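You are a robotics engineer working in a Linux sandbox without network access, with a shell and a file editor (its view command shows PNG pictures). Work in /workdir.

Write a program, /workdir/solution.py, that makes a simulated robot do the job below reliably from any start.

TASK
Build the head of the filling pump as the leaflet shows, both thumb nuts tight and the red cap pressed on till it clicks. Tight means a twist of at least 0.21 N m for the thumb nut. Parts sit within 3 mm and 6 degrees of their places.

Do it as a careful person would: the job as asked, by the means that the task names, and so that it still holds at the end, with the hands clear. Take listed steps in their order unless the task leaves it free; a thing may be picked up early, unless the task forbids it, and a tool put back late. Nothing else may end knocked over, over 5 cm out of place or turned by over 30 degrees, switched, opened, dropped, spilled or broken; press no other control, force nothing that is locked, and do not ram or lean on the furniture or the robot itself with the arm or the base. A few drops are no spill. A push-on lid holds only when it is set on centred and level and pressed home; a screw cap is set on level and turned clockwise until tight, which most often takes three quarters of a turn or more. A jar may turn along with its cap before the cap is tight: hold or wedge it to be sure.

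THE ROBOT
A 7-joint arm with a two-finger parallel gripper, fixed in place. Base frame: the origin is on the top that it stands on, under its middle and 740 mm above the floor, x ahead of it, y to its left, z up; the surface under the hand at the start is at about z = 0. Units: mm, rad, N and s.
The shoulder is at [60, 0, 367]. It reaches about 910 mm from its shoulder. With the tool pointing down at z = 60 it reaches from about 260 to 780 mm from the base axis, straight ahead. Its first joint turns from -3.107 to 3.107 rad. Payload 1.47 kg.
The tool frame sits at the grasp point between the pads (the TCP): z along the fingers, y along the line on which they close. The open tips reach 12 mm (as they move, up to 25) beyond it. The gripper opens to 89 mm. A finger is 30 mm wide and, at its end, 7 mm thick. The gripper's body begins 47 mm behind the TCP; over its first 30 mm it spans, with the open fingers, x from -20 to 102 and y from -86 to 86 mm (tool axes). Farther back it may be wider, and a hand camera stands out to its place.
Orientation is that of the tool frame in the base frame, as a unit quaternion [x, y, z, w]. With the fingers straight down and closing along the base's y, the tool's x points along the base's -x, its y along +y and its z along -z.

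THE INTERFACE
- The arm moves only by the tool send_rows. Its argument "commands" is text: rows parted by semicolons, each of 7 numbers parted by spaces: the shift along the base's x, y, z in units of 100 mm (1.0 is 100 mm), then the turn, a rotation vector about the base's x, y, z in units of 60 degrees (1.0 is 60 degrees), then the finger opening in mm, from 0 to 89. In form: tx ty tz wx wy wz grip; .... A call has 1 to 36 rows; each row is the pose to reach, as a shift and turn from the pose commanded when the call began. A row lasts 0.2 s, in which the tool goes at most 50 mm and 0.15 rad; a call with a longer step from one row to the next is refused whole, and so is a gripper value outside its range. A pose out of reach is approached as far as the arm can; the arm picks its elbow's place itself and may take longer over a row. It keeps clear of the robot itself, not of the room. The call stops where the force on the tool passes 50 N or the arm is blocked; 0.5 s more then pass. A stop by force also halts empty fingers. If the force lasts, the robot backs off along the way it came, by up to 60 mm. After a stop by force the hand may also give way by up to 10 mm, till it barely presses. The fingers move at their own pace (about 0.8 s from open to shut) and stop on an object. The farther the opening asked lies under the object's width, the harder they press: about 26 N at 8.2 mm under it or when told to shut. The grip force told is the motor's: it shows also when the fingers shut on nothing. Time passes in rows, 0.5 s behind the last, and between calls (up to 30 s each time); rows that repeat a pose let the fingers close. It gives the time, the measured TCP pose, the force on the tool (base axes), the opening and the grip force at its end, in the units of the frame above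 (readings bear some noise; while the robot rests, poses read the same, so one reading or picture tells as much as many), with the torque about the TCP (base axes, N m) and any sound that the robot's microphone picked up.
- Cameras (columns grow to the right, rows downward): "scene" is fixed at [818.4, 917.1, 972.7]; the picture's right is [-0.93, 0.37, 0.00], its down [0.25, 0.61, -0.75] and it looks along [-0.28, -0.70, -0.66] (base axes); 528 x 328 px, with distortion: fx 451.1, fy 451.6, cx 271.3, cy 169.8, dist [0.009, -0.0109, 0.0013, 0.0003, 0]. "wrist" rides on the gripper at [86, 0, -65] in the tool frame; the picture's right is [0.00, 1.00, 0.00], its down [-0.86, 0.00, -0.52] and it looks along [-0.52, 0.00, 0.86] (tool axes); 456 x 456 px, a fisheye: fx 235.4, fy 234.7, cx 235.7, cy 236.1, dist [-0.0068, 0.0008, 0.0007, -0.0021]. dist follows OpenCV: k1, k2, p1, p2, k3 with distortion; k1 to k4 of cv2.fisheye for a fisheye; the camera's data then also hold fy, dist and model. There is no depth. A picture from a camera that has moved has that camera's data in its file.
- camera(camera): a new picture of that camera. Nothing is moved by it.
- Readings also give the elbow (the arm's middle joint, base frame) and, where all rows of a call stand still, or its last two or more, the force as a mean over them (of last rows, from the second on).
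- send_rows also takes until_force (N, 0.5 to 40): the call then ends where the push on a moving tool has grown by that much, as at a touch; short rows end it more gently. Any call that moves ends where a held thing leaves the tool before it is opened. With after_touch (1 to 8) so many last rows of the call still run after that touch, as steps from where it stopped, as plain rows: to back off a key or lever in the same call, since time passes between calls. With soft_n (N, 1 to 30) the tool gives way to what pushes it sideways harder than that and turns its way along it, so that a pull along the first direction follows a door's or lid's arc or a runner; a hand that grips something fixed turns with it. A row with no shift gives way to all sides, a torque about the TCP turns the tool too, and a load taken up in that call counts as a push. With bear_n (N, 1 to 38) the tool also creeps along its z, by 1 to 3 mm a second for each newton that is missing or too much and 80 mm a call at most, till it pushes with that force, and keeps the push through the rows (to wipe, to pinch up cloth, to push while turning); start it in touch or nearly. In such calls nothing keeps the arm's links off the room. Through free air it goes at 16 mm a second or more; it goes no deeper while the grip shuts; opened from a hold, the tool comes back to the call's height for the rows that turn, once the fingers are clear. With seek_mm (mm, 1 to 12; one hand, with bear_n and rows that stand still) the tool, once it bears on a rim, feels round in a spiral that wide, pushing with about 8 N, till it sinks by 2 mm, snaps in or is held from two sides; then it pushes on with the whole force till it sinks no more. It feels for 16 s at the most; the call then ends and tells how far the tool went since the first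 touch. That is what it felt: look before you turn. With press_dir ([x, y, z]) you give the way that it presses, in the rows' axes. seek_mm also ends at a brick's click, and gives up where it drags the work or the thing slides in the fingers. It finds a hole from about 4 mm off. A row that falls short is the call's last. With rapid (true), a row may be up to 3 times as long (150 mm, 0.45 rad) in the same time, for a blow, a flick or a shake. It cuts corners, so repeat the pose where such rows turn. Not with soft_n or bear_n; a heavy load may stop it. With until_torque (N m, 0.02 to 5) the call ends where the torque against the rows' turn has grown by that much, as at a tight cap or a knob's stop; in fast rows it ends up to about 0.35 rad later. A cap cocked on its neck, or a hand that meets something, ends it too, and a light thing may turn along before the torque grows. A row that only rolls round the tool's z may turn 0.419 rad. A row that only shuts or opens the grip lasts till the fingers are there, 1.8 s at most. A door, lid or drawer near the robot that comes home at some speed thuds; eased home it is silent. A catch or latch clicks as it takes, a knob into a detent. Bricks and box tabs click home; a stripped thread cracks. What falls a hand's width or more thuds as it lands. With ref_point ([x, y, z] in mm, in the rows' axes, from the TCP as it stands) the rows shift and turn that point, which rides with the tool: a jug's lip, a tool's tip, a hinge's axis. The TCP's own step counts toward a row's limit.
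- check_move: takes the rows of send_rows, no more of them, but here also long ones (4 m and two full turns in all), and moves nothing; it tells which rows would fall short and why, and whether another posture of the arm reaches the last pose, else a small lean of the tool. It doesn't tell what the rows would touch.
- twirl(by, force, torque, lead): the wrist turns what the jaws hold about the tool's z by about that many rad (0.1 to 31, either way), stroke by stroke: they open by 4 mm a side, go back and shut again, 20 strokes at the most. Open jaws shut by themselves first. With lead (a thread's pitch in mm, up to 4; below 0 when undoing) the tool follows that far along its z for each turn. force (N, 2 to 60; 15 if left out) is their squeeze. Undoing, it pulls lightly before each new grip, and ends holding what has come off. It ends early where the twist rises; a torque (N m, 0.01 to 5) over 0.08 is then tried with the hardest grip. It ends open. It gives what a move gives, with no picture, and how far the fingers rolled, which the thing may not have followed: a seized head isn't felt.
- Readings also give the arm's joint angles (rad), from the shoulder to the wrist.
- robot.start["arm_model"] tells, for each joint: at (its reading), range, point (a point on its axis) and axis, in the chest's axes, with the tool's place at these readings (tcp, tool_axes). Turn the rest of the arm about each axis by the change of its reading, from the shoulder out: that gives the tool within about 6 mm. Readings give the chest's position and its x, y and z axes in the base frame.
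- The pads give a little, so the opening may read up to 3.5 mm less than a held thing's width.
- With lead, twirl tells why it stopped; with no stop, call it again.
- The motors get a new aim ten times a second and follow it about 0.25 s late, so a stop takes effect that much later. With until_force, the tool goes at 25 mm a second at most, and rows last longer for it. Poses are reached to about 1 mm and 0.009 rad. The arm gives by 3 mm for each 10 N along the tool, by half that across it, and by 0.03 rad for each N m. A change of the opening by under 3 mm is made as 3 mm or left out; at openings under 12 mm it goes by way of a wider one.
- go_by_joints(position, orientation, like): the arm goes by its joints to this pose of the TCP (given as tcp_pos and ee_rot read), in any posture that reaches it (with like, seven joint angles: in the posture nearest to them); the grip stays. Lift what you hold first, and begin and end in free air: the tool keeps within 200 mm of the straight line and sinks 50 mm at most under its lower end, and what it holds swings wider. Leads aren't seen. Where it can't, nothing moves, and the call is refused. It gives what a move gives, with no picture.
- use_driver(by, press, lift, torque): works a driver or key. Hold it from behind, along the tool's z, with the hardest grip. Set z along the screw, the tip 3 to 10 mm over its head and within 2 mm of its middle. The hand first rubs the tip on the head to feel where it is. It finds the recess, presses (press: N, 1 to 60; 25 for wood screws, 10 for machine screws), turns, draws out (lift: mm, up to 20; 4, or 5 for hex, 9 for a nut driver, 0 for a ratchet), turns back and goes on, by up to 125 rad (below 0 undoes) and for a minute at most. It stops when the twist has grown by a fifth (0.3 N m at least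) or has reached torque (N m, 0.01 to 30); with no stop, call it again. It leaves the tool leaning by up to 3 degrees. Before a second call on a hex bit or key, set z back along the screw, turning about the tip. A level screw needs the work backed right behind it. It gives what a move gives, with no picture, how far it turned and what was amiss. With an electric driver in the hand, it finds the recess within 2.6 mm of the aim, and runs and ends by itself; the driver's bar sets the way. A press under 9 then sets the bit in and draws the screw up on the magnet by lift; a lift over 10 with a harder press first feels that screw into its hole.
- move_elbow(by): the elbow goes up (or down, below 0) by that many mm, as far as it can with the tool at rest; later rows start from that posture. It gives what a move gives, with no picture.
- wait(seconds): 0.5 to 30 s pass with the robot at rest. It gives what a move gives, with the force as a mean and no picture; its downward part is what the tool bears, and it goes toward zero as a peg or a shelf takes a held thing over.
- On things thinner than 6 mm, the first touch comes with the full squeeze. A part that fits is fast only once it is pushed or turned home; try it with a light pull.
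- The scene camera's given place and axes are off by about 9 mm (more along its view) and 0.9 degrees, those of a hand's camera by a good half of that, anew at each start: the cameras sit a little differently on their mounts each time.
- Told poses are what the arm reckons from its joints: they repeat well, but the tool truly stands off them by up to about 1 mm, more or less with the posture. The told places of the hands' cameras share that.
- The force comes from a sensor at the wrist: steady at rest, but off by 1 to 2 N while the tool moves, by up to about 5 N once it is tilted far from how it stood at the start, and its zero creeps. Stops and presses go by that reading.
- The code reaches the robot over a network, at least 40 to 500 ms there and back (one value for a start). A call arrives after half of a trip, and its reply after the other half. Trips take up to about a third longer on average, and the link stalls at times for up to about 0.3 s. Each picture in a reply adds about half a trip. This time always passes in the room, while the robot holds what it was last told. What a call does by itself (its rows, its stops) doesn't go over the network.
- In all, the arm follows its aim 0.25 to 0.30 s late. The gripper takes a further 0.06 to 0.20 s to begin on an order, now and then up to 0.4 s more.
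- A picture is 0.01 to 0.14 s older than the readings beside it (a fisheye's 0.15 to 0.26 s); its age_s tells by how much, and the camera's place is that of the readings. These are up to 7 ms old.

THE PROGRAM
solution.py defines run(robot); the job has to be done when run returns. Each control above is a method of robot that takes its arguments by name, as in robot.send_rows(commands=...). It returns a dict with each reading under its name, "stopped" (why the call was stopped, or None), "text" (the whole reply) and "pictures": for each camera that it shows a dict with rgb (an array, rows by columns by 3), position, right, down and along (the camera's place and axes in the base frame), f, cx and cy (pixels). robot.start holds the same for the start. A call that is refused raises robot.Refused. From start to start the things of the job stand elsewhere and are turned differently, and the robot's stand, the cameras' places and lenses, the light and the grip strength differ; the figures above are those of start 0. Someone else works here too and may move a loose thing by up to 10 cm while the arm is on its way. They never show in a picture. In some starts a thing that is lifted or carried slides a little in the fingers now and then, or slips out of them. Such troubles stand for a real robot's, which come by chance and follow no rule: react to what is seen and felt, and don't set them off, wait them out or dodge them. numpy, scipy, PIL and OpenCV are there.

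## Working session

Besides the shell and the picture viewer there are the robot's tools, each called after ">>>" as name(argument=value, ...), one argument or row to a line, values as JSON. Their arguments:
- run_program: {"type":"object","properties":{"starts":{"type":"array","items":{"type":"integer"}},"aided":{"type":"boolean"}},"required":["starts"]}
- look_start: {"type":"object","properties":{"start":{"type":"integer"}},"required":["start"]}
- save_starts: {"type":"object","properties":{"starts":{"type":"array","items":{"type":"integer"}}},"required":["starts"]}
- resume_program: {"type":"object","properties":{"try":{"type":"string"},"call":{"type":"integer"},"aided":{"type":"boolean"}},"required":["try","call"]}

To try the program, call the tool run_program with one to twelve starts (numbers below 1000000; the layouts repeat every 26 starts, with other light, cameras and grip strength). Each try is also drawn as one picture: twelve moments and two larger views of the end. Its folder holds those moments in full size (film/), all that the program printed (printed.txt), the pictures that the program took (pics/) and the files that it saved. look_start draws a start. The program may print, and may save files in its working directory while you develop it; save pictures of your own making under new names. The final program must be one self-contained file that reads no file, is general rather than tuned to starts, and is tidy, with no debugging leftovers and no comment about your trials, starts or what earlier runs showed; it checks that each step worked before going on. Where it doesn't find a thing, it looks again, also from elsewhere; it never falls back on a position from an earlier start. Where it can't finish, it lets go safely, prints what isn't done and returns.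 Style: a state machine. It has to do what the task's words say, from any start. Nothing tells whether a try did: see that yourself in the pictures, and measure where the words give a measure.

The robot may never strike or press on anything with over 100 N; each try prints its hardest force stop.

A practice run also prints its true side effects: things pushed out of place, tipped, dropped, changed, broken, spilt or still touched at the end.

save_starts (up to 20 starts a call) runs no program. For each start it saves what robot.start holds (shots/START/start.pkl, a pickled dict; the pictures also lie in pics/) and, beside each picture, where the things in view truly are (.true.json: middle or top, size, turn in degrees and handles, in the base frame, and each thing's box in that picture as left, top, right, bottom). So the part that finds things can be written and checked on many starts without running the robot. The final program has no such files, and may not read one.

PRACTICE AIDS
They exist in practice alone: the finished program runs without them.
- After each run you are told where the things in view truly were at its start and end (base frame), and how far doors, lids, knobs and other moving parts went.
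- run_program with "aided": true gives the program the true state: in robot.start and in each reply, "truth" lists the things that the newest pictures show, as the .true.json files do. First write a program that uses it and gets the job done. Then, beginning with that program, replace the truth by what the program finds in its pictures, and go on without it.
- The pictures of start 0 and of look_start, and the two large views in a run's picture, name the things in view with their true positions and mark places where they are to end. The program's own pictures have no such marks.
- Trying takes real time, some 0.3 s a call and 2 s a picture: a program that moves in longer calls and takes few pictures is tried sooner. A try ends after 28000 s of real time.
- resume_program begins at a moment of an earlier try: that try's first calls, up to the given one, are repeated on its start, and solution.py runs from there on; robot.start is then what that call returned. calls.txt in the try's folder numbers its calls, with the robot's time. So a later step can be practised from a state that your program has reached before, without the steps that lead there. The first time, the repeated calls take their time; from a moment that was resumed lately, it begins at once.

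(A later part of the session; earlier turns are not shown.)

```bash
cd /workdir && cat src/60_assembly.py
```

```text
# ---------------------------------------------------------------- the job

LONGEST_SLIDE = 16.0
NUT_TORQUE = 0.3
NUT_PITCH = 1.25
CLICK_FORCE = 30.0
PATIENCE = 12
LONGEST_SEARCH = 24

# Where to try a part that does not go in: shifts along the pads and across them, and a twist.
NUDGES = [(0, 0, 0), (-1.4, 0, 0), (1.4, 0, 0), (0, 1.2, 0), (0, -1.2, 0), (-2.8, 0, 0), (2.8, 0, 0),
          (-0.7, 0, 0.03), (0.7, 0, -0.03), (-4.2, 0, 0), (4.2, 0, 0)]
TURNING_GRIP = Grip(hand_frame((0, 0, 5 + fingertip(NUT_WIDTH)), 0), NUT_WIDTH + 6, 0)
PUSHING_GRIP = Grip(hand_frame((0, 0, CAP_KIND.height + fingertip(0)), 0), 0, 0)


class Assembly:
    """The state machine: each state does one thing, checks it, and returns the next state."""

    def __init__(self, robot):
        self.arm, self.table = Arm(robot), Table()
        self.views = [self.arm.first_view]
        self.part = self.plan = self.hold = self.goal = self.spot = None
        self.way_back, self.avoid, self.urgent = [], [], []
        self.setbacks = self.searches = 0
        self.felt_home = self.secured = False

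    def run(self):
        state = self.survey
        while state:
            try:
                state = state()
            except Exception as trouble:
                state = None if state in (self.give_up, self.finish) else self.setback(trouble, self.recover)
        left = [step.kind.name for step in STEPS[len(self.table.fitted):]]
        print("Not done, still to be fitted: " + ", ".join(left) if left else "The pump head is built.")

    # What the states are made of

    @property
    def step(self):
        return STEPS[len(self.table.fitted)]

    @property
    def seat(self):
        return self.table.housing.pose @ self.step.seat

    def setback(self, reason, state):
        print("Setback:", reason)
        self.setbacks += 1
        return state if self.setbacks <= PATIENCE else self.give_up

    def planner(self, *without):
        return Planner(self.arm, self.table.bodies(*without), self.avoid)

    def holding(self):
        return self.hold is not None and self.arm.gap > self.plan.grip.width - 4.5

    def travel(self, joints):
        """Goes to a posture through free air. False if the held part is lost on the way."""
        if joints is None:
            raise Stuck("out of reach")
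        load = self.hold and Body(self.part.shape, self.hold)
        for stop in self.planner().route(joints, self.arm.gap, load):
            arrived = self.arm.swing(stop)
            if load and not self.holding():
                return False
            if not arrived:
                raise Stuck("the arm stopped on its way " + self.arm.stopped)
        return True

    def reach(self, stance):
        """Travels to where a stance's way begins; one that cannot be reached stays shunned."""
        self.avoid.append(stance.tool)
        kept = self.travel(stance.open_way.joints)
        self.avoid.pop()
        return kept

    def look_from(self, joints):
        self.travel(joints)
        return self.arm.look()

    def descend(self, tool, way):
        """Goes in to a tool frame along its way, gently. False if something is in it."""
        self.way_back = []
        for last, frame in itertools.pairwise([*way.frames[::-1], Pose()]):
            self.way_back.insert(0, tool @ last)
            if not self.arm.move(tool @ frame, 5.0, until_force=6) and self.arm.tool.apart(tool)[0] > 2:
                return False
        return True

    def back_out(self):
        """Leaves by the way that is kept for it, gently round its corners."""
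        while self.way_back:
            self.arm.move(self.way_back.pop(0), 10.0, **({"until_force": 10} if self.way_back else {}))

    def let_go(self, height):
        """Opens, and lifts the fingertips to this height or at least clear of the part."""
        self.hold = None
        self.arm.fingers(self.plan.grip.width + RELEASE_ROOM)
        self.way_back = [self.arm.tool.shifted(max(50, height - self.arm.tool((0, 0, 25))[2]) * UP)]
        self.back_out()

    def hemmed_in(self, part):
        """Whether a part lies so near the pump that it could not be taken once the parts before it are fitted."""
        if part.kind in (BLOCK_KIND, PIN_KIND, self.step.kind) or part.clearance(self.table.housing, 90.0) >= 90:
            return False
        step, bodies = self.table.when_needed(part)
        return not Planner(self.arm, bodies).plan(part, *self.table.seats(step), rivals=0)

    def errands(self, parts):
        """What to move, where to and from how high, best first: a part to its seat, else to where it can be taken
        anew, else what lies next to it out of the way. Parts that would get hemmed in go before all of these."""
        table = self.table
        while self.urgent:
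            part = self.urgent.pop()
            if part in table.loose:
                yield part, table.spare_places(part, part.kind.rests[0]), LIFT
        for part in parts:
            if part.ready:
                yield part, *table.seats(self.step)
        for rest, part in itertools.product(self.step.kind.rests, parts):
            yield part, table.spare_places(part, rest), LIFT
        for part in sorted(table.loose, key=lambda other: other.clearance(parts[0], 90.0)):
            if part.kind not in (BLOCK_KIND, self.step.kind) and part.clearance(parts[0], 90.0) < 90:
                yield part, table.spare_places(part, part.kind.rests[0]), LIFT

    def bring(self, places, rise, state):
        """Takes the held part over the best of these places. The state to go on with; None if none will do."""
        put = self.planner().put(Grip(self.hold.inverse(), self.plan.grip.width, 0), places, rise)
        if put:
            self.goal = put.tool @ self.hold
            return state if self.reach(put) else self.lose
        return None

    def check_hold(self):
        if self.part.kind is not PIN_KIND:
            self.hold = fit_in_hand(self.part.kind, self.hold, self.arm.look(), self.table.bodies())

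    def aim(self, height, along=0.0, across=0.0, twist=0.0):
        """The tool's frame that has the held part this high over its goal, and nudged so."""
        closing = unit((self.goal @ self.hold.inverse()).R[:, 1] * [1, 1, 0])
        place = slid(self.goal, (0, 0, twist)).shifted(height * UP + along * np.cross(closing, UP) + across * closing)
        return place @ self.hold.inverse()

    def height(self):
        return (self.arm.tool @ self.hold).p[2] - self.goal.p[2]

    def sink(self):
        """Pushes the held part down for as long as it gives, slowly where it is to meet something."""
        rim, rest = self.step.rim, self.step.rest
        for depth, pace, force in ((max(rim - 4, rest + 2), 1.2, 6), (rest + 3, 2.5, 6), (rest - 4, 1.0, 4)):
            before = np.inf
            while self.holding() and depth + 0.8 < self.height() < before - 0.25:
                before = self.height()
                self.arm.shift((depth - before) * UP, pace, until_force=force, soft_n=2)
                if self.arm.stopped and self.height() < rest + 1.2:
                    return
            if self.height() > depth + 1.5:
                return

    def captive(self):
        """Whether the held part, eased off what it stands on, is held from two sides."""
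        self.arm.shift(2.5 * UP, 1.5)
        middle, held = self.arm.tool, True
        for side in SIDES:
            self.arm.move(middle.shifted(3 * side * middle.R[:, 1]), 0.6, until_force=4)
            held &= bool(self.arm.stopped)
            self.arm.move(middle, 1.5)
        self.arm.shift(-6 * UP, 1.0, until_force=6, soft_n=2)
        return held

    def is_home(self):
        """Whether the held part has come to rest in its seat, even if it has slid in the fingers meanwhile."""
        if self.height() > self.step.rest + 2:
            if self.part.kind is PIN_KIND:
                return self.height() < LONGEST_SLIDE and self.captive()
            self.check_hold()
        return self.height() < self.step.rest + 2

    def height_in_seat(self, expected):
        """How high the step's part is seen over its seat, by as many looks as that takes. None if it is not."""
        kind, others, views = self.step.kind, self.table.bodies(), [self.arm.look()]
        starts = [self.seat.shifted(height * UP) for height in (expected, *np.arange(0, self.step.rim + 4, 3.0))]
        while True:
            (score, pose), *fits = [fit_closely(kind, start, views, others) for start in starts]
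            best, best_pose = max(fits, key=lambda fit: fit[0])
            if score > kind.least_support * (0.5 if len(views) == 3 else 1) and score > best - 0.08:
                return pose.p[2] - self.seat.p[2]
            if len(views) == 3:
                return best_pose.p[2] - self.seat.p[2] if best > kind.least_support else None
            spot = starts[0](kind.shape.middle)
            views.append(self.look_from(self.planner().vantage(spot, 200, [view.pose.p for view in views])))

    def arm_at(self, tool):
        return best_posture(tool, self.arm.limits)[0]

    def stand_over(self, grip, height):
        """Brings the empty hand, by this grip, to the step's part at this height over its seat."""
        places = [self.seat.shifted(height * UP) @ spin for spin in self.step.kind.spins]
        stance = self.planner().put(grip, places, 50)
        if not stance:
            raise Stuck(f"no way to the {self.step.kind.name} in its seat")
        self.arm.fingers(grip.width and grip.width + 6)
        self.reach(stance)
        if not self.descend(stance.tool, stance.open_way):
            self.avoid.append(stance.tool)
            raise Stuck(f"the hand did not get to the {self.step.kind.name} in its seat")
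        self.arm.trim(stance.tool)

    # The states

    def survey(self):
        side = -1 if bearing(self.arm.tool.p) > 0 else 1
        for angles, tilt in (([-80, -40, 0, 40, 80], -0.3), ([60, 20, -20, -60], -0.1)):
            self.views += [self.look_from(self.arm_at(ring_frame(side * a, tilt=tilt))) for a in np.radians(angles)]
            self.table.housing = find_housing(self.views, (300, 0), 560, 4.0)
            if self.table.housing:
                return self.measure
        print("The pump is nowhere to be seen.")
        return self.give_up

    def measure(self):
        table, housing = self.table, self.table.housing
        table.fixed = [*ROBOT, housing]
        near = [self.look_from(self.arm_at(hand_frame(housing.pose.p + z * UP, bearing(housing.pose.p) + heading)))
                for heading, z in zip(spread(0, 2 * np.pi, 4), (225, 255, 225, 255))]
        clarity, pose, mount = calibrate(housing.pose.p, near, self.views)
        if clarity < 0.45:
            return self.setback("the pump is not clearly seen", self.survey)
        housing.pose, self.arm.mount[:] = pose, mount
        self.views += near
        table.fixed += filter(None, [Body(BACKDROP, pose), find_leaflet(self.views, housing)])
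        self.urgent += filter(self.hemmed_in, table.take_stock(table.sight_upright(self.views), self.views))
        return self.choose

    def choose(self):
        table = self.table
        if len(table.fitted) == len(STEPS):
            return self.finish
        self.spot = table.next_spot()
        if self.spot is not None and self.searches < LONGEST_SEARCH:
            return self.inspect
        parts = table.of_kind(self.step.kind)
        if not parts:
            state, self.searches = self.choose if table.bar == FOUND else self.give_up, 0
            table.relent()
            return self.setback(f"the {self.step.kind.name} is nowhere to be seen", state)
        parts.sort(key=lambda part: (part.middle[2] < DECK, -room_round(part, table.bodies(part, table.holder(part)), 60.0)))
        for part, places, rise in self.errands(parts):
            self.plan = places and self.planner(part).plan(part, places, rise)
            if self.plan:
                self.part, part.pose = part, self.plan.pick.tool @ self.plan.grip.tool.inverse()
                return self.approach
        if not self.avoid:
            table.doubt(parts[0])
        self.avoid.clear()
        return self.setback(f"no way to take the {self.step.kind.name}", self.choose)

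    def inspect(self):
        views, self.searches = [], self.searches + 1
        self.arm.fingers(89)
        for distance in (270, 220, 180, 170):
            with contextlib.suppress(Stuck):
                views.append(self.look_from(self.planner().vantage(self.spot, distance, [view.pose.p for view in views])))
        if views:
            self.table.review(views, self.spot)
            sightings = self.table.sight_around(views, self.spot)
            self.urgent += filter(self.hemmed_in, self.table.take_stock(sightings, views, self.spot))
        return self.choose

    def approach(self):
        part, pick, planned = self.part, self.plan.pick, self.part.pose
        self.arm.fingers(pick.opening)
        self.reach(pick)
        steady = self.table.review([self.arm.look()], part.middle)
        distance, angle = part.pose.apart(planned)
        if not steady or distance > 3 or angle > 0.06:
            return self.setback("things are not where they were", self.choose)
        if self.descend(part.pose @ self.plan.grip.tool, pick.open_way):
            return self.grasp
        touched = bool(self.arm.stopped)
        self.back_out()
        self.avoid.append(pick.tool)
        if touched:
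            self.table.doubt(part)
        return self.setback(f"the hand did not get to the {part.kind.name}", self.choose)

    def grasp(self):
        part, grip = self.part, self.plan.grip
        if not self.table.follow(part, [self.arm.look()], part.middle):
            self.back_out()
            return self.setback(f"the {part.kind.name} has gone", self.choose)
        self.arm.trim(part.pose @ grip.tool)
        self.arm.fingers(grip.width - 10)
        if not -4 < self.arm.gap - grip.width < 2.5:
            self.arm.fingers(self.plan.pick.opening)
            self.back_out()
            self.table.doubt(part)
            return self.setback(f"the fingers missed the {part.kind.name}", self.choose)
        self.table.take(part)
        self.hold = self.arm.tool.inverse() @ part.pose
        self.secured = False
        self.way_back = [self.arm.tool @ frame for frame in self.plan.pick.loaded_way.frames]
        self.back_out()
        return self.carry

    def carry(self):
        if not self.holding():
            return self.lose
        self.check_hold()
        due = self.part.kind is self.step.kind and self.part.ready
        return due and self.bring(*self.table.seats(self.step), self.insert) or self.park

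    def insert(self):
        step, self.way_back = self.step, [self.arm.tool]
        self.arm.move(self.aim(step.rim + 14), 5.0, until_force=6)
        if not self.holding():
            return self.lose
        self.check_hold()
        above = step.rim + 3
        for nudge in NUDGES:
            if self.arm.move(self.aim(above, *nudge), 2.0, until_force=6):
                self.arm.trim(self.aim(above, *nudge))
            self.sink()
            self.felt_home = self.holding() and self.is_home()
            if not self.holding():
                return self.lose
            if self.felt_home:
                return self.press if step.kind is CAP_KIND else self.release
            above = max(step.rim, self.height()) + 3
            self.arm.shift((above - self.height()) * UP, 3.0)
        self.avoid.append(self.aim(0))
        self.back_out()
        return self.setback(f"the {step.kind.name} does not go in", self.park)

    def press(self):
        self.arm.shift((-self.height() - 12) * UP, 1.2, until_force=CLICK_FORCE)
        self.secured = bool(self.arm.heard)
        return self.release

    def release(self):
        self.let_go(ARRIVAL)
        return self.verify

    def verify(self):
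        step = self.step
        height = self.height_in_seat(0 if self.secured else step.rest)
        if self.secured and (height is None or height > step.rest + 3):
            height = 0
        if height is None or height > step.rest + 3:
            self.felt_home = False
            self.table.suspect(step.kind, self.seat(step.kind.shape.middle) + (height or 0) * UP)
            return self.setback(f"the {step.kind.name} is not in its seat", self.choose)
        self.part.pose = self.seat.shifted(height * UP)
        if step.rest and (height > 3 or not self.secured):
            return self.tighten if step.kind is NUT_KIND else self.push_home
        self.part.pose = self.seat
        self.table.fitted.append(self.part)
        self.felt_home, self.setbacks, self.searches, self.table.bar = False, 0, 0, FOUND
        self.avoid.clear()
        return self.choose

    def tighten(self):
        self.stand_over(TURNING_GRIP, self.part.pose.p[2] - self.seat.p[2])
        lowest_z = self.seat(TURNING_GRIP.tool.p)[2] - 2
        again, self.secured = self.secured, False
        for _ in range(6):
            if self.arm.tool.p[2] < lowest_z + 0.5:
                self.arm.shift(2 * UP, 2.0)
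            left = float(np.clip(2 * np.pi * (self.arm.tool.p[2] - lowest_z) / NUT_PITCH, 3, 31))
            self.secured = "torque asked" in self.arm.twirl(by=left, lead=NUT_PITCH, torque=NUT_TORQUE)
            if self.secured:
                break
        self.way_back = [self.arm.tool.shifted(50 * UP)]
        self.back_out()
        return self.verify if self.secured and not again else self.setback("the nut is not yet tight and down", self.verify)

    def push_home(self):
        self.stand_over(PUSHING_GRIP, self.step.rest + 3)
        self.arm.shift((-self.step.rest - 18) * UP, 1.2, until_force=CLICK_FORCE + 5)
        self.secured = bool(self.arm.heard or self.arm.stopped)
        self.back_out()
        return self.setback("the cap took a second push", self.verify)

    def park(self):
        for rest in self.part.kind.rests:
            state = self.bring(self.table.spare_places(self.part, rest), LIFT, self.set_down)
            if state:
                return state
        raise Stuck(f"nowhere to put the {self.part.kind.name}")

    def set_down(self):
        self.way_back = [self.arm.tool]
        self.arm.move(self.aim(LONGEST_SLIDE), 5.0, until_force=6)
        self.arm.move(self.aim(-SHORT_DROP - 3), 1.0, until_force=4)
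        if not self.holding():
            return self.lose
        self.let_go(LIFT)
        self.table.suspect(self.part.kind, self.goal(self.part.shape.middle))
        return self.setback(f"the {self.part.kind.name} had to be set aside", self.choose)

    def lose(self):
        spot = (self.arm.tool @ self.hold)(self.part.shape.middle)
        self.let_go(ARRIVAL)
        self.felt_home = False
        self.table.suspect(self.part.kind, spot)
        return self.setback(f"the {self.part.kind.name} slipped out", self.choose)

    def recover(self):
        self.back_out()
        if not self.table.occupied:
            return self.survey
        if self.hold:
            return self.carry
        return self.verify if self.felt_home else self.choose

    def give_up(self):
        self.back_out()
        if self.holding():
            with contextlib.suppress(Stuck):
                self.park()
            self.arm.shift((-4 - lowest(Body(self.part.shape, self.arm.tool @ self.hold))) * UP, 2.5, until_force=4)
            self.let_go(LIFT)
        return self.finish

    def finish(self):
        self.arm.shift(60 * UP, 10.0, until_force=10)
        return None


def run(robot):
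    Assembly(robot).run()
```

```bash
cd /workdir && cp old/solution_019.py solution.py && cat src/55_table.py src/25_finding.py
```

```text
# ---------------------------------------------------------------- the state of the table

FOUND = 0.33
HINTED = 0.2
NEAR = 45.0
ARRIVAL = 180.0
SHORT_DROP = 5.0
SEARCH_SPOTS = [SHOULDER * [1, 1, 0] + polar(radius, angle) for radius, widest, count in ((330, 2.6, 6), (600, 1.9, 8))
                for angle in spread(-widest, widest, count)]


def pins_in(block):
    return [Part(PIN_KIND, block.pose @ Pose((x, 0, PIN_FOOT))) for x in PIN_HOLES]


class Table:
    """What is known to stand where."""

    def __init__(self):
        self.housing = None
        self.fixed, self.loose, self.fitted = list(ROBOT), [], []
        self.occupied, self.pins_in_block = [], len(PIN_HOLES)
        self.hints, self.inspected, self.mistaken = [], [], []
        self.bar = FOUND

    def bodies(self, *but):
        return [body for body in self.fixed + self.loose + self.fitted if body not in but]

    def of_kind(self, kind):
        return [part for part in self.loose if part.kind is kind]

    def missing(self, kind):
        needed = 1 if kind is BLOCK_KIND else sum(step.kind is kind for step in STEPS[len(self.fitted):])
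        if kind is PIN_KIND and not self.of_kind(BLOCK_KIND):
            needed -= self.pins_in_block
        return needed - len(self.of_kind(kind))

    def wanted(self):
        return [kind for kind in KINDS if self.missing(kind) > 0]

    def holder(self, part):
        """The block that a pin stands in; any other part goes by itself."""
        blocks = self.of_kind(BLOCK_KIND) if part.kind is PIN_KIND else []
        return next((block for block in blocks if block.distance(part.pose([0 * UP, 44 * UP])).min() < -2), part)

    def group(self, part):
        """The part, and the pins that stand in it."""
        return [other for other in self.loose if self.holder(other) is part]

    def add(self, part, views):
        self.pins_in_block += self.holder(part) is not part
        self.loose.append(part)
        self.occupied.append(part.middle)
        if part.kind is BLOCK_KIND:
            self.loose += sorted(pins_in(part), key=lambda pin: -support(pin, views, [part])[0])[:self.pins_in_block]

    def take(self, part):
        self.pins_in_block -= self.holder(part) is not part
        self.loose.remove(part)

    def forget(self, part):
        part = self.holder(part)
        self.loose = [other for other in self.loose if self.holder(other) is not part]
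        self.suspect(part.kind, part.middle, 150)

    def doubt(self, part):
        """Forgets a part that could not be taken as it was seen, and trusts that sighting less if it comes again."""
        self.mistaken.append(part)
        self.forget(part)

    def relent(self):
        """Begins the search anew, content with fainter sightings."""
        self.bar, self.inspected, self.mistaken = HINTED, [], []

    def suspect(self, kind, spot, reach=np.inf):
        """Notes that a part of this kind has been lost over this spot: places within reach are worth a look anew."""
        plumb = np.linspace(spot, spot * [1, 1, 0], 60)
        room = np.min([plumb[:, 2], *(body.distance(plumb) for body in self.bodies())], axis=0)
        self.hints.append((1.0, kind, plumb[np.argmax(room < 12)]))
        self.inspected = [other for other in self.inspected if np.linalg.norm(other - spot) > reach]

    def next_spot(self):
        """Where to look for missing parts: where there was a hint of one, then all round. None if nowhere."""
        self.hints = sorted((hint for hint in self.hints if hint[1] in self.wanted()), key=lambda hint: -hint[0])
        last = self.inspected[0] if self.inspected else self.housing.pose.p
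        all_round = sorted(SEARCH_SPOTS, key=lambda spot: np.linalg.norm(spot - last)) if self.wanted() else []
        for spot in [spot for _, _, spot in self.hints] + all_round:
            spot = spot + DECK * (self.housing.distance(spot + 5 * UP) < 0) * UP
            if all(np.linalg.norm(spot - other) > NEAR for other in self.inspected):
                self.inspected.append(spot)
                return spot
        return None

    def sight_upright(self, views):
        """The missing parts that views of the whole table may show, as (certainty, part) pairs."""
        chart, rest = Chart(views, (250, 0), 800, 2.0, self.bodies()), Pose(R=self.housing.pose.R)
        return [(belief(part, views, chart.bodies), part)
                for kind in self.wanted() for part in search_upright(kind, rest, chart, self.missing(kind) + 4)]

    def sight_around(self, views, spot):
        """The missing parts that near views of a spot may show, lying any way, as (certainty, part) pairs."""
        bodies, found = self.bodies(), []
        for view in views:
            view.discount(bodies)
        chart, rest = Chart(views, spot, 200, 1.5, bodies), Pose(R=self.housing.pose.R)
        for kind in self.wanted():
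            seated = [Part(kind, self.housing.pose @ step.seat.shifted(step.rest * UP))
                      for step in STEPS[len(self.fitted):] if step.kind is kind is STEPS[len(self.fitted)].kind]
            seated += [pin for block in self.of_kind(BLOCK_KIND) for pin in pins_in(block) if kind is PIN_KIND]
            seated = [part for part in seated if np.linalg.norm(part.middle - spot) < NEAR]
            spots = suspects(kind, views, spot, bodies, 4) + [part.middle + 4 * UP for part in seated]
            parts = seated + search_upright(kind, rest, chart, 2) + search_fallen(kind, views, spots, bodies)
            found += [(1.5 * certainty, part) for certainty, part in weigh(parts, views, bodies)]
            found += [(0.41 * support(part, views, bodies)[0] / kind.least_support, part) for part in seated]
        return found

    def take_stock(self, sightings, views, spot=None):
        """Adds the parts that are clearly sighted, near the spot if given, and returns them; others become hints."""
        known, hinted = list(self.loose), []
        sightings = [(certainty - 0.2 * sum(part.resembles(other, 8, 0.2) for other in self.mistaken), part)
                     for certainty, part in sightings]
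        for certainty, part in sorted(sightings, key=lambda pair: -pair[0]):
            others = self.bodies(self.holder(part)) + hinted
            twins = any(np.linalg.norm(part.middle - other.middle) < 8 for other in self.loose + hinted)
            wanted = certainty > HINTED and self.missing(part.kind) > 0 and not twins
            in_reach = np.linalg.norm(part.middle - SHOULDER) < REACH
            if wanted and in_reach and min(room_round(part, others, 1.0), lowest(part)) > -2.5:
                if certainty > self.bar and (spot is None or np.linalg.norm(part.middle - spot) < NEAR + 5):
                    self.add(part, views)
                else:
                    hinted.append(part)
                    self.hints.append((certainty, part.kind, part.middle))
        return [part for part in self.loose if part not in known]

    def follow(self, part, views, spot):
        """False if near views of a spot show that a loose part has gone. One close to the spot is fitted anew."""
        part = self.holder(part)
        others = self.bodies(part)
        views = [view for view in views if view.shows(part, others)]
        if not views:
            return True
        play = (4, 4, 0.1 if part.kind.folds else 1e-4)
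        there = Part(part.kind, fit_on_level(part.shape, part.pose, views, others, play, (6, 4, 3, 2, 1.5, 1.5)))
        before, after = (support(body, views, others)[0] for body in (part, there))
        if max(before, after) < part.kind.least_support:
            self.forget(part)
            return False
        if after > before - 0.03 and part.distance(spot) < 80:
            change = there.pose @ part.pose.inverse()
            for moved in self.group(part):
                moved.pose = change @ moved.pose
        return True

    def review(self, views, spot):
        """Follows all loose parts in these views. True if none has left its place."""
        return all([self.follow(part, views, spot) for part in [part for part in self.loose if self.holder(part) is part]])

    def spare_places(self, part, rest):
        """Frames in which the part rests so on open table, among where things have stood and in easy reach."""
        corners = np.array([0 * UP, *self.occupied, *self.housing.pose(CASE_CORNERS)], np.float32)
        hull, others, radius = cv2.convexHull(corners[:, :2].copy()), self.bodies(part), part.shape.radius
        spots = np.concatenate([SHOULDER * [1, 1, 0] + polar(r, np.arange(-1.7, 1.7, 0.06)) for r in range(300, 601, 25)])
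        spots = spots[[cv2.pointPolygonTest(hull, spot[:2].tolist(), True) > radius / 3 for spot in spots]]
        room = np.min([body.distance(spots + z * UP) for body in others for z in (10, 80)], axis=0)
        merit = np.minimum(room - radius, 110) - 0.06 * np.linalg.norm(spots - part.middle, axis=1)
        chosen = [part.middle]
        for spot in spots[np.argsort(-merit)]:
            if len(chosen) < 4 and all(np.linalg.norm(spot - other) > 60 for other in chosen):
                chosen.append(spot)
        frames = [Pose.flat(*spot[:2], SHORT_DROP, yaw) @ rest @ alike for spot in chosen[1:]
                  for yaw in spread(0, 2 * np.pi, 12) for alike in part.kind.alike[::1 if part.kind.folds else 12]]
        return [frame for frame in frames if room_round(Body(part.shape, frame), others, 13.0) > 12]

    def seats(self, step):
        """The frames that a step's part may have in its seat, and how high over them it arrives."""
        return [self.housing.pose @ step.seat @ alike for alike in step.kind.alike], ARRIVAL - step.seat.p[2]

    def when_needed(self, part):
        """The step for which the part is last needed, and the other bodies that will be there by then."""
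        index = max(i for i, step in enumerate(STEPS) if step.kind is part.kind)
        built = [Part(step.kind, self.housing.pose @ step.seat) for step in STEPS[:index]]
        return STEPS[index], self.fixed + built + [other for other in self.loose
                                                   if other.kind not in [step.kind for step in STEPS[:index + 1]]]
# ---------------------------------------------------------------- finding things

def slid(pose, figures):
    """A frame shifted over the table and turned about the upright."""
    return Pose(pose.p + [figures[0], figures[1], 0], turn(UP * figures[2]) @ pose.R)


def fit_on_level(shape, pose, views, others, play=(4, 4, 0.1), reaches=(4, 3, 2, 1.5, 1.5)):
    return slid(pose, settle(shape, views, lambda figures, view: (slid(pose, figures), view.pose), play, others, reaches))


def support(body, views, others):
    """How well the views bear the body's edges out (-1 to 1), and how many edge points they show."""
    agreement = np.concatenate([view.agreement(body, others) for view in views])
    return agreement.sum() / (len(agreement) + 5), len(agreement)


def find_housing(views, centre, reach, cell):
    chart = Chart(views, centre, reach, cell, ROBOT)
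    edges, _, seen = chart.layer(DISC)
    busy = ndimage.uniform_filter(np.abs(edges), int(60 / cell)) > 0.2
    found = chart.matches(HOUSING, Pose(), 2 * np.pi, busy & seen, 1)
    return Body(HOUSING, found[0][1]) if found and found[0][0] > 0.27 else None


def calibrate(spot, near, far):
    """The least support of the near views, and the housing's frame and camera's mounting that make all views agree."""
    play = np.array([10, 10, 0.1, 4, 4, 4, 0.008, 0.008, 0.008])
    marks = HOUSING.wire[::20]
    singles = [(view, body.pose) for view in near if (body := find_housing([view], spot, 150, 2.0))]
    groups = [[(view, other) for view, other in singles if np.all(np.less(pose.apart(other), (35, 0.25)))]
              for _, pose in singles]
    if not groups:
        return 0.0, None, None
    group = max(groups, key=len)
    targets = [(view, view.pixels(pose(marks), view.told)) for view, pose in group]

    def frames(figures, view):
        return slid(group[0][1], figures), view.told.nudged(figures[3:])

    def misfit(figures, depth):
        misses = [3 * figures / play, [100 * (figures[5] - depth)]]
        for view, pixels in targets:
            pose, camera = frames(figures, view)
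            misses.append(0.2 * (view.pixels(pose(marks), camera) - pixels).ravel())
        return np.concatenate(misses)

    def refined(figures, views):
        for reaches in ((5, 4, 3, 3), (3, 2, 2, 1.5)):
            figures = figures + settle(HOUSING, views, lambda f, view: frames(figures + f, view), play, ROBOT, reaches)
        return figures

    def clarity(figures):
        housing = Body(HOUSING, slid(group[0][1], figures))
        return min(view.accord(*view.trace(view.outline(housing), *frames(figures, view))).mean() for view in near)

    rough = [optimize.least_squares(misfit, depth * np.eye(9)[5], x_scale=play, loss="soft_l1", args=[depth]).x
             for depth in range(-21, 22, 7)]
    best = refined(max((refined(figures, near) for figures in rough), key=clarity), near + far)
    return clarity(best), slid(group[0][1], best), best[3:]


def find_leaflet(views, housing):
    chart = Chart(views, housing.pose((0, 200, 0)), 450, 4.0, [housing])
    behind = housing.pose.local(chart.points())
    wanted = (np.abs(behind[..., 0]) < 220) & (np.abs(behind[..., 1] - 290) < 90)
    found = chart.matches(LEAFLET, Pose.flat(0, 0, 0, housing.pose.yaw - 0.4), 0.8, wanted, 4)
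    bodies = [Body(LEAFLET, fit_on_level(LEAFLET, pose, views, [housing])) for _, pose in found]
    return max(bodies, key=lambda body: support(body, views, [housing])[0], default=None)


def closure(body, views, others):
    closed, shown = np.transpose([view.closure(body, others) for view in views])
    return closed @ shown / max(shown @ shown, 1)


def belief(part, views, others):
    """From 0 to about 0.8: how well the views show this part here, by its colour and by edges that end with it."""
    kind, colours = part.kind, []
    for view in views:
        edges = view.outline(Body(kind.painted, part.pose), others)
        pixels = view.pixels(part.pose([edges[:, 0] - 3 * edges[:, 2], edges[:, 0] + 16 * edges[:, 2]]))
        colours.append(view.sample(view.rgb, pixels) / view.ground)
    likeness = kind.likeness(np.concatenate(colours, 1))
    inside, around = likeness.sum(1) / (likeness.shape[1] + 1)
    blurred = max(0, around - max(0.45, kind.likeness(np.ones(3))))
    beyond = [Body(PIN, part.pose @ Pose(side * kind.height * UP)) for side in SIDES if kind is PIN_KIND]
    edges = closure(part, views, others) - max(0, sum(closure(body, views, others) for body in beyond) / 2)
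    return edges * np.clip(0.25 + 1.5 * inside, 0, 1) * max(0, 1 - 3 * blurred)


def contour_fits(kind, poses, views):
    """The cap's edges look alike from all sides, its red patch does not: how well each frame fits that, up to 1."""
    ways, misfits = polar(1, spread(0, 2 * np.pi, 32))[:, :2].T, np.full(len(poses), 0.1)
    for view in views * (kind is CAP_KIND):
        for i, pose in enumerate(poses):
            pixels = view.pixels(pose(kind.shape.wire))
            near = np.linalg.norm(view.red_pixels - pixels.mean(0), axis=1) < 0.8 * np.ptp(pixels, axis=0).max()
            patch = view.red_pixels[near] if near.sum() > 100 else pixels[:, :1] * [1, 0]
            misfits[i] += min(np.abs(np.fft.rfft((patch @ ways).max(0) - (pixels @ ways).max(0))[2:] / 32).sum(), 2)
    return misfits.min(initial=np.inf) / misfits


def weigh(parts, views, others):
    """(belief, part) pairs for rivals of one kind; one that accounts for fewer edges than another counts for less."""
    counts = [sum(len(part.shape.edges(part.pose.local(view.pose.p))) for view in views) for part in parts]
    fits = contour_fits(parts[0].kind, [part.pose for part in parts], views) if parts else []
    return [(belief(part, views, others) * np.sqrt(count / max(counts)) * fit, part)
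            for count, fit, part in zip(counts, fits, parts)]


def search_upright(kind, rest, chart, count):
    """The likeliest parts of this kind that stand upright on the table."""
    edges, colour, _ = chart.layer(4 * np.round(kind.painted.wire[:, 2].max() / 4))
    cue = ndimage.uniform_filter(kind.likeness(colour) * np.abs(edges), int(2 * kind.painted.radius / chart.cell))
    period = 2 * np.pi / kind.folds if kind.folds else 0
    if kind.shape.radius > 30:
        cue[1::2] = cue[:, 1::2] = 0
    wanted = cue > max(0.01, np.sort(cue, None)[-min(cue.size, 20000 if period else 80000)])
    return [Part(kind, fit_on_level(kind.shape, pose, chart.views, chart.bodies))
            for _, pose in chart.matches(kind.shape, rest, period, wanted, count)]


def suspects(kind, views, centre, bodies, count):
    """Points near something to lie on, at which the views agree on novel edges of this kind's colour."""
    steps, radius = np.arange(-240, 241, 5.0), kind.shape.radius
    points = np.stack(np.meshgrid(centre[0] + steps, centre[1] + steps, np.arange(6, 180, 7.0)), -1).reshape(-1, 3)
    busy = [body for body in bodies if body.shape in (LEAFLET, BACKDROP, STAND, COLUMN)]
    room = points[:, 2].copy()
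    for body in bodies:
        near = np.linalg.norm(points - body.middle, axis=1) < body.shape.radius + radius
        distance = body.distance(points[near])
        room[near] = np.minimum(room[near], np.where(distance < 15, -radius, np.inf) if body in busy else distance)
    points = points[(room > 6 - radius / 4) & (room < 0.8 * radius)]
    logs, shown = -np.linalg.norm(points[:, :2] - centre[:2], axis=1) / 150, 0
    for view in views:
        colour = ndimage.maximum_filter(kind.likeness(cv2.blur(view.rgb, (3, 3)) / view.ground), 5)
        cue = np.abs(view.novel) ** 2 * (0.1 + colour)
        for size in (1.2 * radius, 0.6 * radius):
            cue = ndimage.uniform_filter(cue, int(size))
        eye = view.pose.p
        behind = eye + (points - eye) * eye[2] / np.maximum(eye[2] - points[:, 2:], 20)
        seen = view.sees(points, [body for body in bodies if body.shape is HOUSING]) & view.sees(behind, busy)
        logs, shown = logs + seen * np.log(view.sample(cue.astype(np.float32), view.pixels(points)) + 0.005), shown + seen
    merit = (logs + np.log(0.02)) / (shown + 1)
    points, picks = points[np.argsort(-merit)[:20000]][np.sort(merit)[::-1][:20000] > np.log(0.02)], []
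    while len(points) and len(picks) < count:
        picks.append(points[0])
        points = points[np.linalg.norm(points - points[0], axis=1) > 0.8 * radius]
    return picks


def orient(kind, views, spot):
    """For each attitude of the kind, its best frame near the spot by the novel edges: (score, frame) pairs."""
    shape, step = kind.shape, max(1.5, kind.shape.radius / 14)
    shifts = step * np.array(list(itertools.product(range(-8, 9), repeat=3)))
    windows = []
    for view in [view for view in views if view.sees(spot[None])[0]]:
        moves = np.round(view.pixels(spot + shifts) - view.pixels(spot)).astype(int)
        moves, which = np.unique(moves @ [1, view.size[0]], return_inverse=True)
        windows.append((view, ndimage.gaussian_filter(view.novel, step / 2).ravel(), moves, which))
    scores, poses = [], []
    for axes in kind.attitudes:
        pose, total = Pose(spot - axes @ shape.middle, axes), np.zeros(len(shifts))
        for view, field, moves, which in windows:
            edges = shape.edges(pose.local(view.pose.p))
            pixels, normals = view.trace(edges[spread(0, len(edges), 60).astype(int)], pose)
            cells = np.round(pixels).astype(int) @ [1, view.size[0]]
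            accord = (field.take(moves[:, None] + cells, mode="clip") @ facing(normals).astype(np.complex64)).real / 60
            total += (accord[which] - 0.1) * np.sqrt(len(edges))
        scores.append(total.max())
        poses.append(pose.shifted(shifts[np.argmax(total)]))
    return zip(scores * contour_fits(kind, poses, views), poses)


def fit_freely(shape, pose, views, others):
    middle = pose @ Pose(shape.middle)

    def frames(figures, view):
        return middle.nudged(figures) @ Pose(-shape.middle), view.pose

    return frames(settle(shape, views, frames, (2, 2, 2, 0.1, 0.1, 0.1), others, (4, 3, 2, 1.5, 1.5)), views[0])[0]


def laid_flat(part, bodies):
    """The frame of the nearest of a part's rests, on the face that it nearly lies on."""
    ups = [part.pose.R @ (rest @ alike).R[2] for rest in part.kind.rests for alike in part.kind.alike]
    axes = Rotation.align_vectors(UP, max(ups, key=lambda up: up[2]))[0].as_matrix() @ part.pose.R
    flat = Body(part.shape, Pose(part.middle - axes @ part.shape.middle, axes))
    drops = np.arange(-4, 4, 0.1)
    plumb = flat.middle * [1, 1, 0] + (lowest(flat) - drops[:, None]) * UP
    solid = np.min([plumb[:, 2], *(body.distance(plumb) for body in bodies)], axis=0) < 0
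    return flat.pose.shifted(-drops[np.argmax(solid)] * (solid.any() > solid[0]) * UP)


def search_fallen(kind, views, spots, bodies):
    """The likeliest ways for a part of this kind to lie near these spots, flat or leaning on something."""
    tried, parts = [], []
    found = sorted((pair for spot in spots for pair in orient(kind, views, spot)), key=lambda pair: -pair[0])
    for score, pose in found:
        part = Part(kind, pose)
        if score < max(1, 0.5 * found[0][0]) or len(tried) == 7:
            break
        if not any(part.resembles(other, 0.4 * kind.shape.radius, 0.55) for other in tried):
            tried.append(part)
            free = Part(kind, fit_freely(kind.shape, pose, views, bodies))
            flat = Part(kind, fit_on_level(kind.shape, laid_flat(free, bodies), views, bodies))
            parts += [flat] * bool(min(lowest(flat), room_round(flat, bodies, 3.0)) < 2)
            parts += [free] * bool(room_round(free, bodies, 3.0) < 2.5 and not free.resembles(flat, 6, 0.14))
    return parts


def fit_closely(kind, start, views, others):
    """The part fitted very near this frame, as (support, frame); a round part keeps its axes."""
    figures = settle(kind.shape, views, lambda f, view: (slid(start, f).shifted(f[3] * UP), view.pose),
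                     (0.7, 0.7, 0.03 if kind.folds else 1e-4, 0.4), others, (4, 3, 2, 1.5))
    body = Body(kind.shape, slid(start, figures).shifted(figures[3] * UP))
    return support(body, views, others)[0], body.pose


def fit_in_hand(kind, hold, view, others):
    """The held part's frame in the tool's, allowing for its having slid down or, held by its hub, turned."""
    pose = view.tool @ hold
    steady = fit_closely(kind, pose, [view], others)
    twists = np.arange(-0.6, 0.61, 0.1) if kind is STAR_KIND and steady[0] < 0.5 else [0]
    best = max((fit_closely(kind, slid(pose, (0, 0, twist)).shifted(-slide * UP), [view], others)
                for twist in twists for slide in (0, *range(4, 17, 2))), key=lambda fit: fit[0])
    return view.tool.inverse() @ (best if best[0] > max(steady[0] + 0.08, 0.3) else steady)[1]
```

```bash
cd /workdir && grep -A14 "CRASH" runs/020_start144/trace.txt | cut -c1-200 | head -60; sed -n '/DROP cover/,/nowhere/p' runs/020_start147/trace.txt | cut -c1-190 | head -40
```

```text
394  845 CRASH Traceback (most recent call last):
  File "solution.py", line 1511, in run
    state = state()
  File "solution.py", line 1959, in g
    r=f(self)
  File "solution.py", line 1747, in inspect
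    sightings = self.table.sight_around(views, self.spot)
  File "solution.py", line 1987, in _sightings
    F=sorted(_sg(self,views,spot),key=lambda x:-x[0])
             ~~~^^^^^^^^^^^^^^^^^
  File "solution.py", line 1406, in sight_around
    parts = seated + search_upright(kind, rest, chart, 2) + search_fallen(kind, views, spots, bodies)
                                                            ~~~~~~~~~~~~~^^^^^^^^^^^^^^^^^^^^^^^^^^^^
  File "solution.py", line 886, in search_fallen
    found = sorted((pair for spot in spots for pair in orient(kind, views, spot)), key=lambda pair: -pair[0])
--
507 1164 CRASH Traceback (most recent call last):
  File "solution.py", line 1511, in run
    state = state()
  File "solution.py", line 1959, in g
    r=f(self)
  File "solution.py", line 1747, in inspect
    sightings = self.table.sight_around(views, self.spot)
  File "solution.py", line 1987, in _sightings
    F=sorted(_sg(self,views,spot),key=lambda x:-x[0])
             ~~~^^^^^^^^^^^^^^^^^
  File "solution.py", line 1406, in sight_around
    parts = seated + search_upright(kind, rest, chart, 2) + search_fallen(kind, views, spots, bodies)
                                                            ~~~~~~~~~~~~~^^^^^^^^^^^^^^^^^^^^^^^^^^^^
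  File "solution.py", line 886, in search_fallen
    found = sorted((pair for spot in spots for pair in orient(kind, views, spot)), key=lambda pair: -pair[0])
482  963    DROP cover insert [354 -49 169]
486  968 == lose 9 tcp [394 -50 205]
488  972 Setback: the cover slipped out
488  972 == choose 9 tcp [395 -50 255]
488  972 == inspect 9 tcp [395 -50 255]
491  975   pic 117
493  979   pic 118
495  984   pic 119
497  988   pic 120
497  988    spot [353 -50 161] sight 
497  988    truth ('cover', (355.0, -50.0, 138.0), 0)
497  988    cpu 9
497  988 == choose 9 tcp [377 -25 259]
497  988 == inspect 9 tcp [377 -25 259]
500 1000   pic 121
502 1004   pic 122
504 1008   pic 123
507 1012   pic 124
507 1012    spot [359 -139 70] sight 
507 1012    truth ('cover', (355.0, -50.0, 138.0), 0)
507 1012 == choose 9 tcp [369 -172 168]
507 1012 == inspect 9 tcp [369 -172 168]
512 1024   pic 125
514 1026   pic 126
517 1031   pic 127
522 1041   pic 128
522 1041    spot [359 139 0] sight 
522 1041    truth ('cover', (355.0, -50.0, 138.0), 0)
522 1041 == choose 9 tcp [361 139 104]
522 1041 == inspect 9 tcp [361 139 104]
529 1062   pic 129
529 1062    spot [643 -141 0] sight 
529 1062    truth ('cover', (355.0, -50.0, 138.0), 0)
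529 1062 == choose 9 tcp [602 -183 184]
529 1062 == inspect 9 tcp [602 -183 184]
532 1068   pic 130
534 1070   pic 131
537 1075   pic 132
539 1077   pic 133
539 1077    spot [148 -318 0] sight 
```

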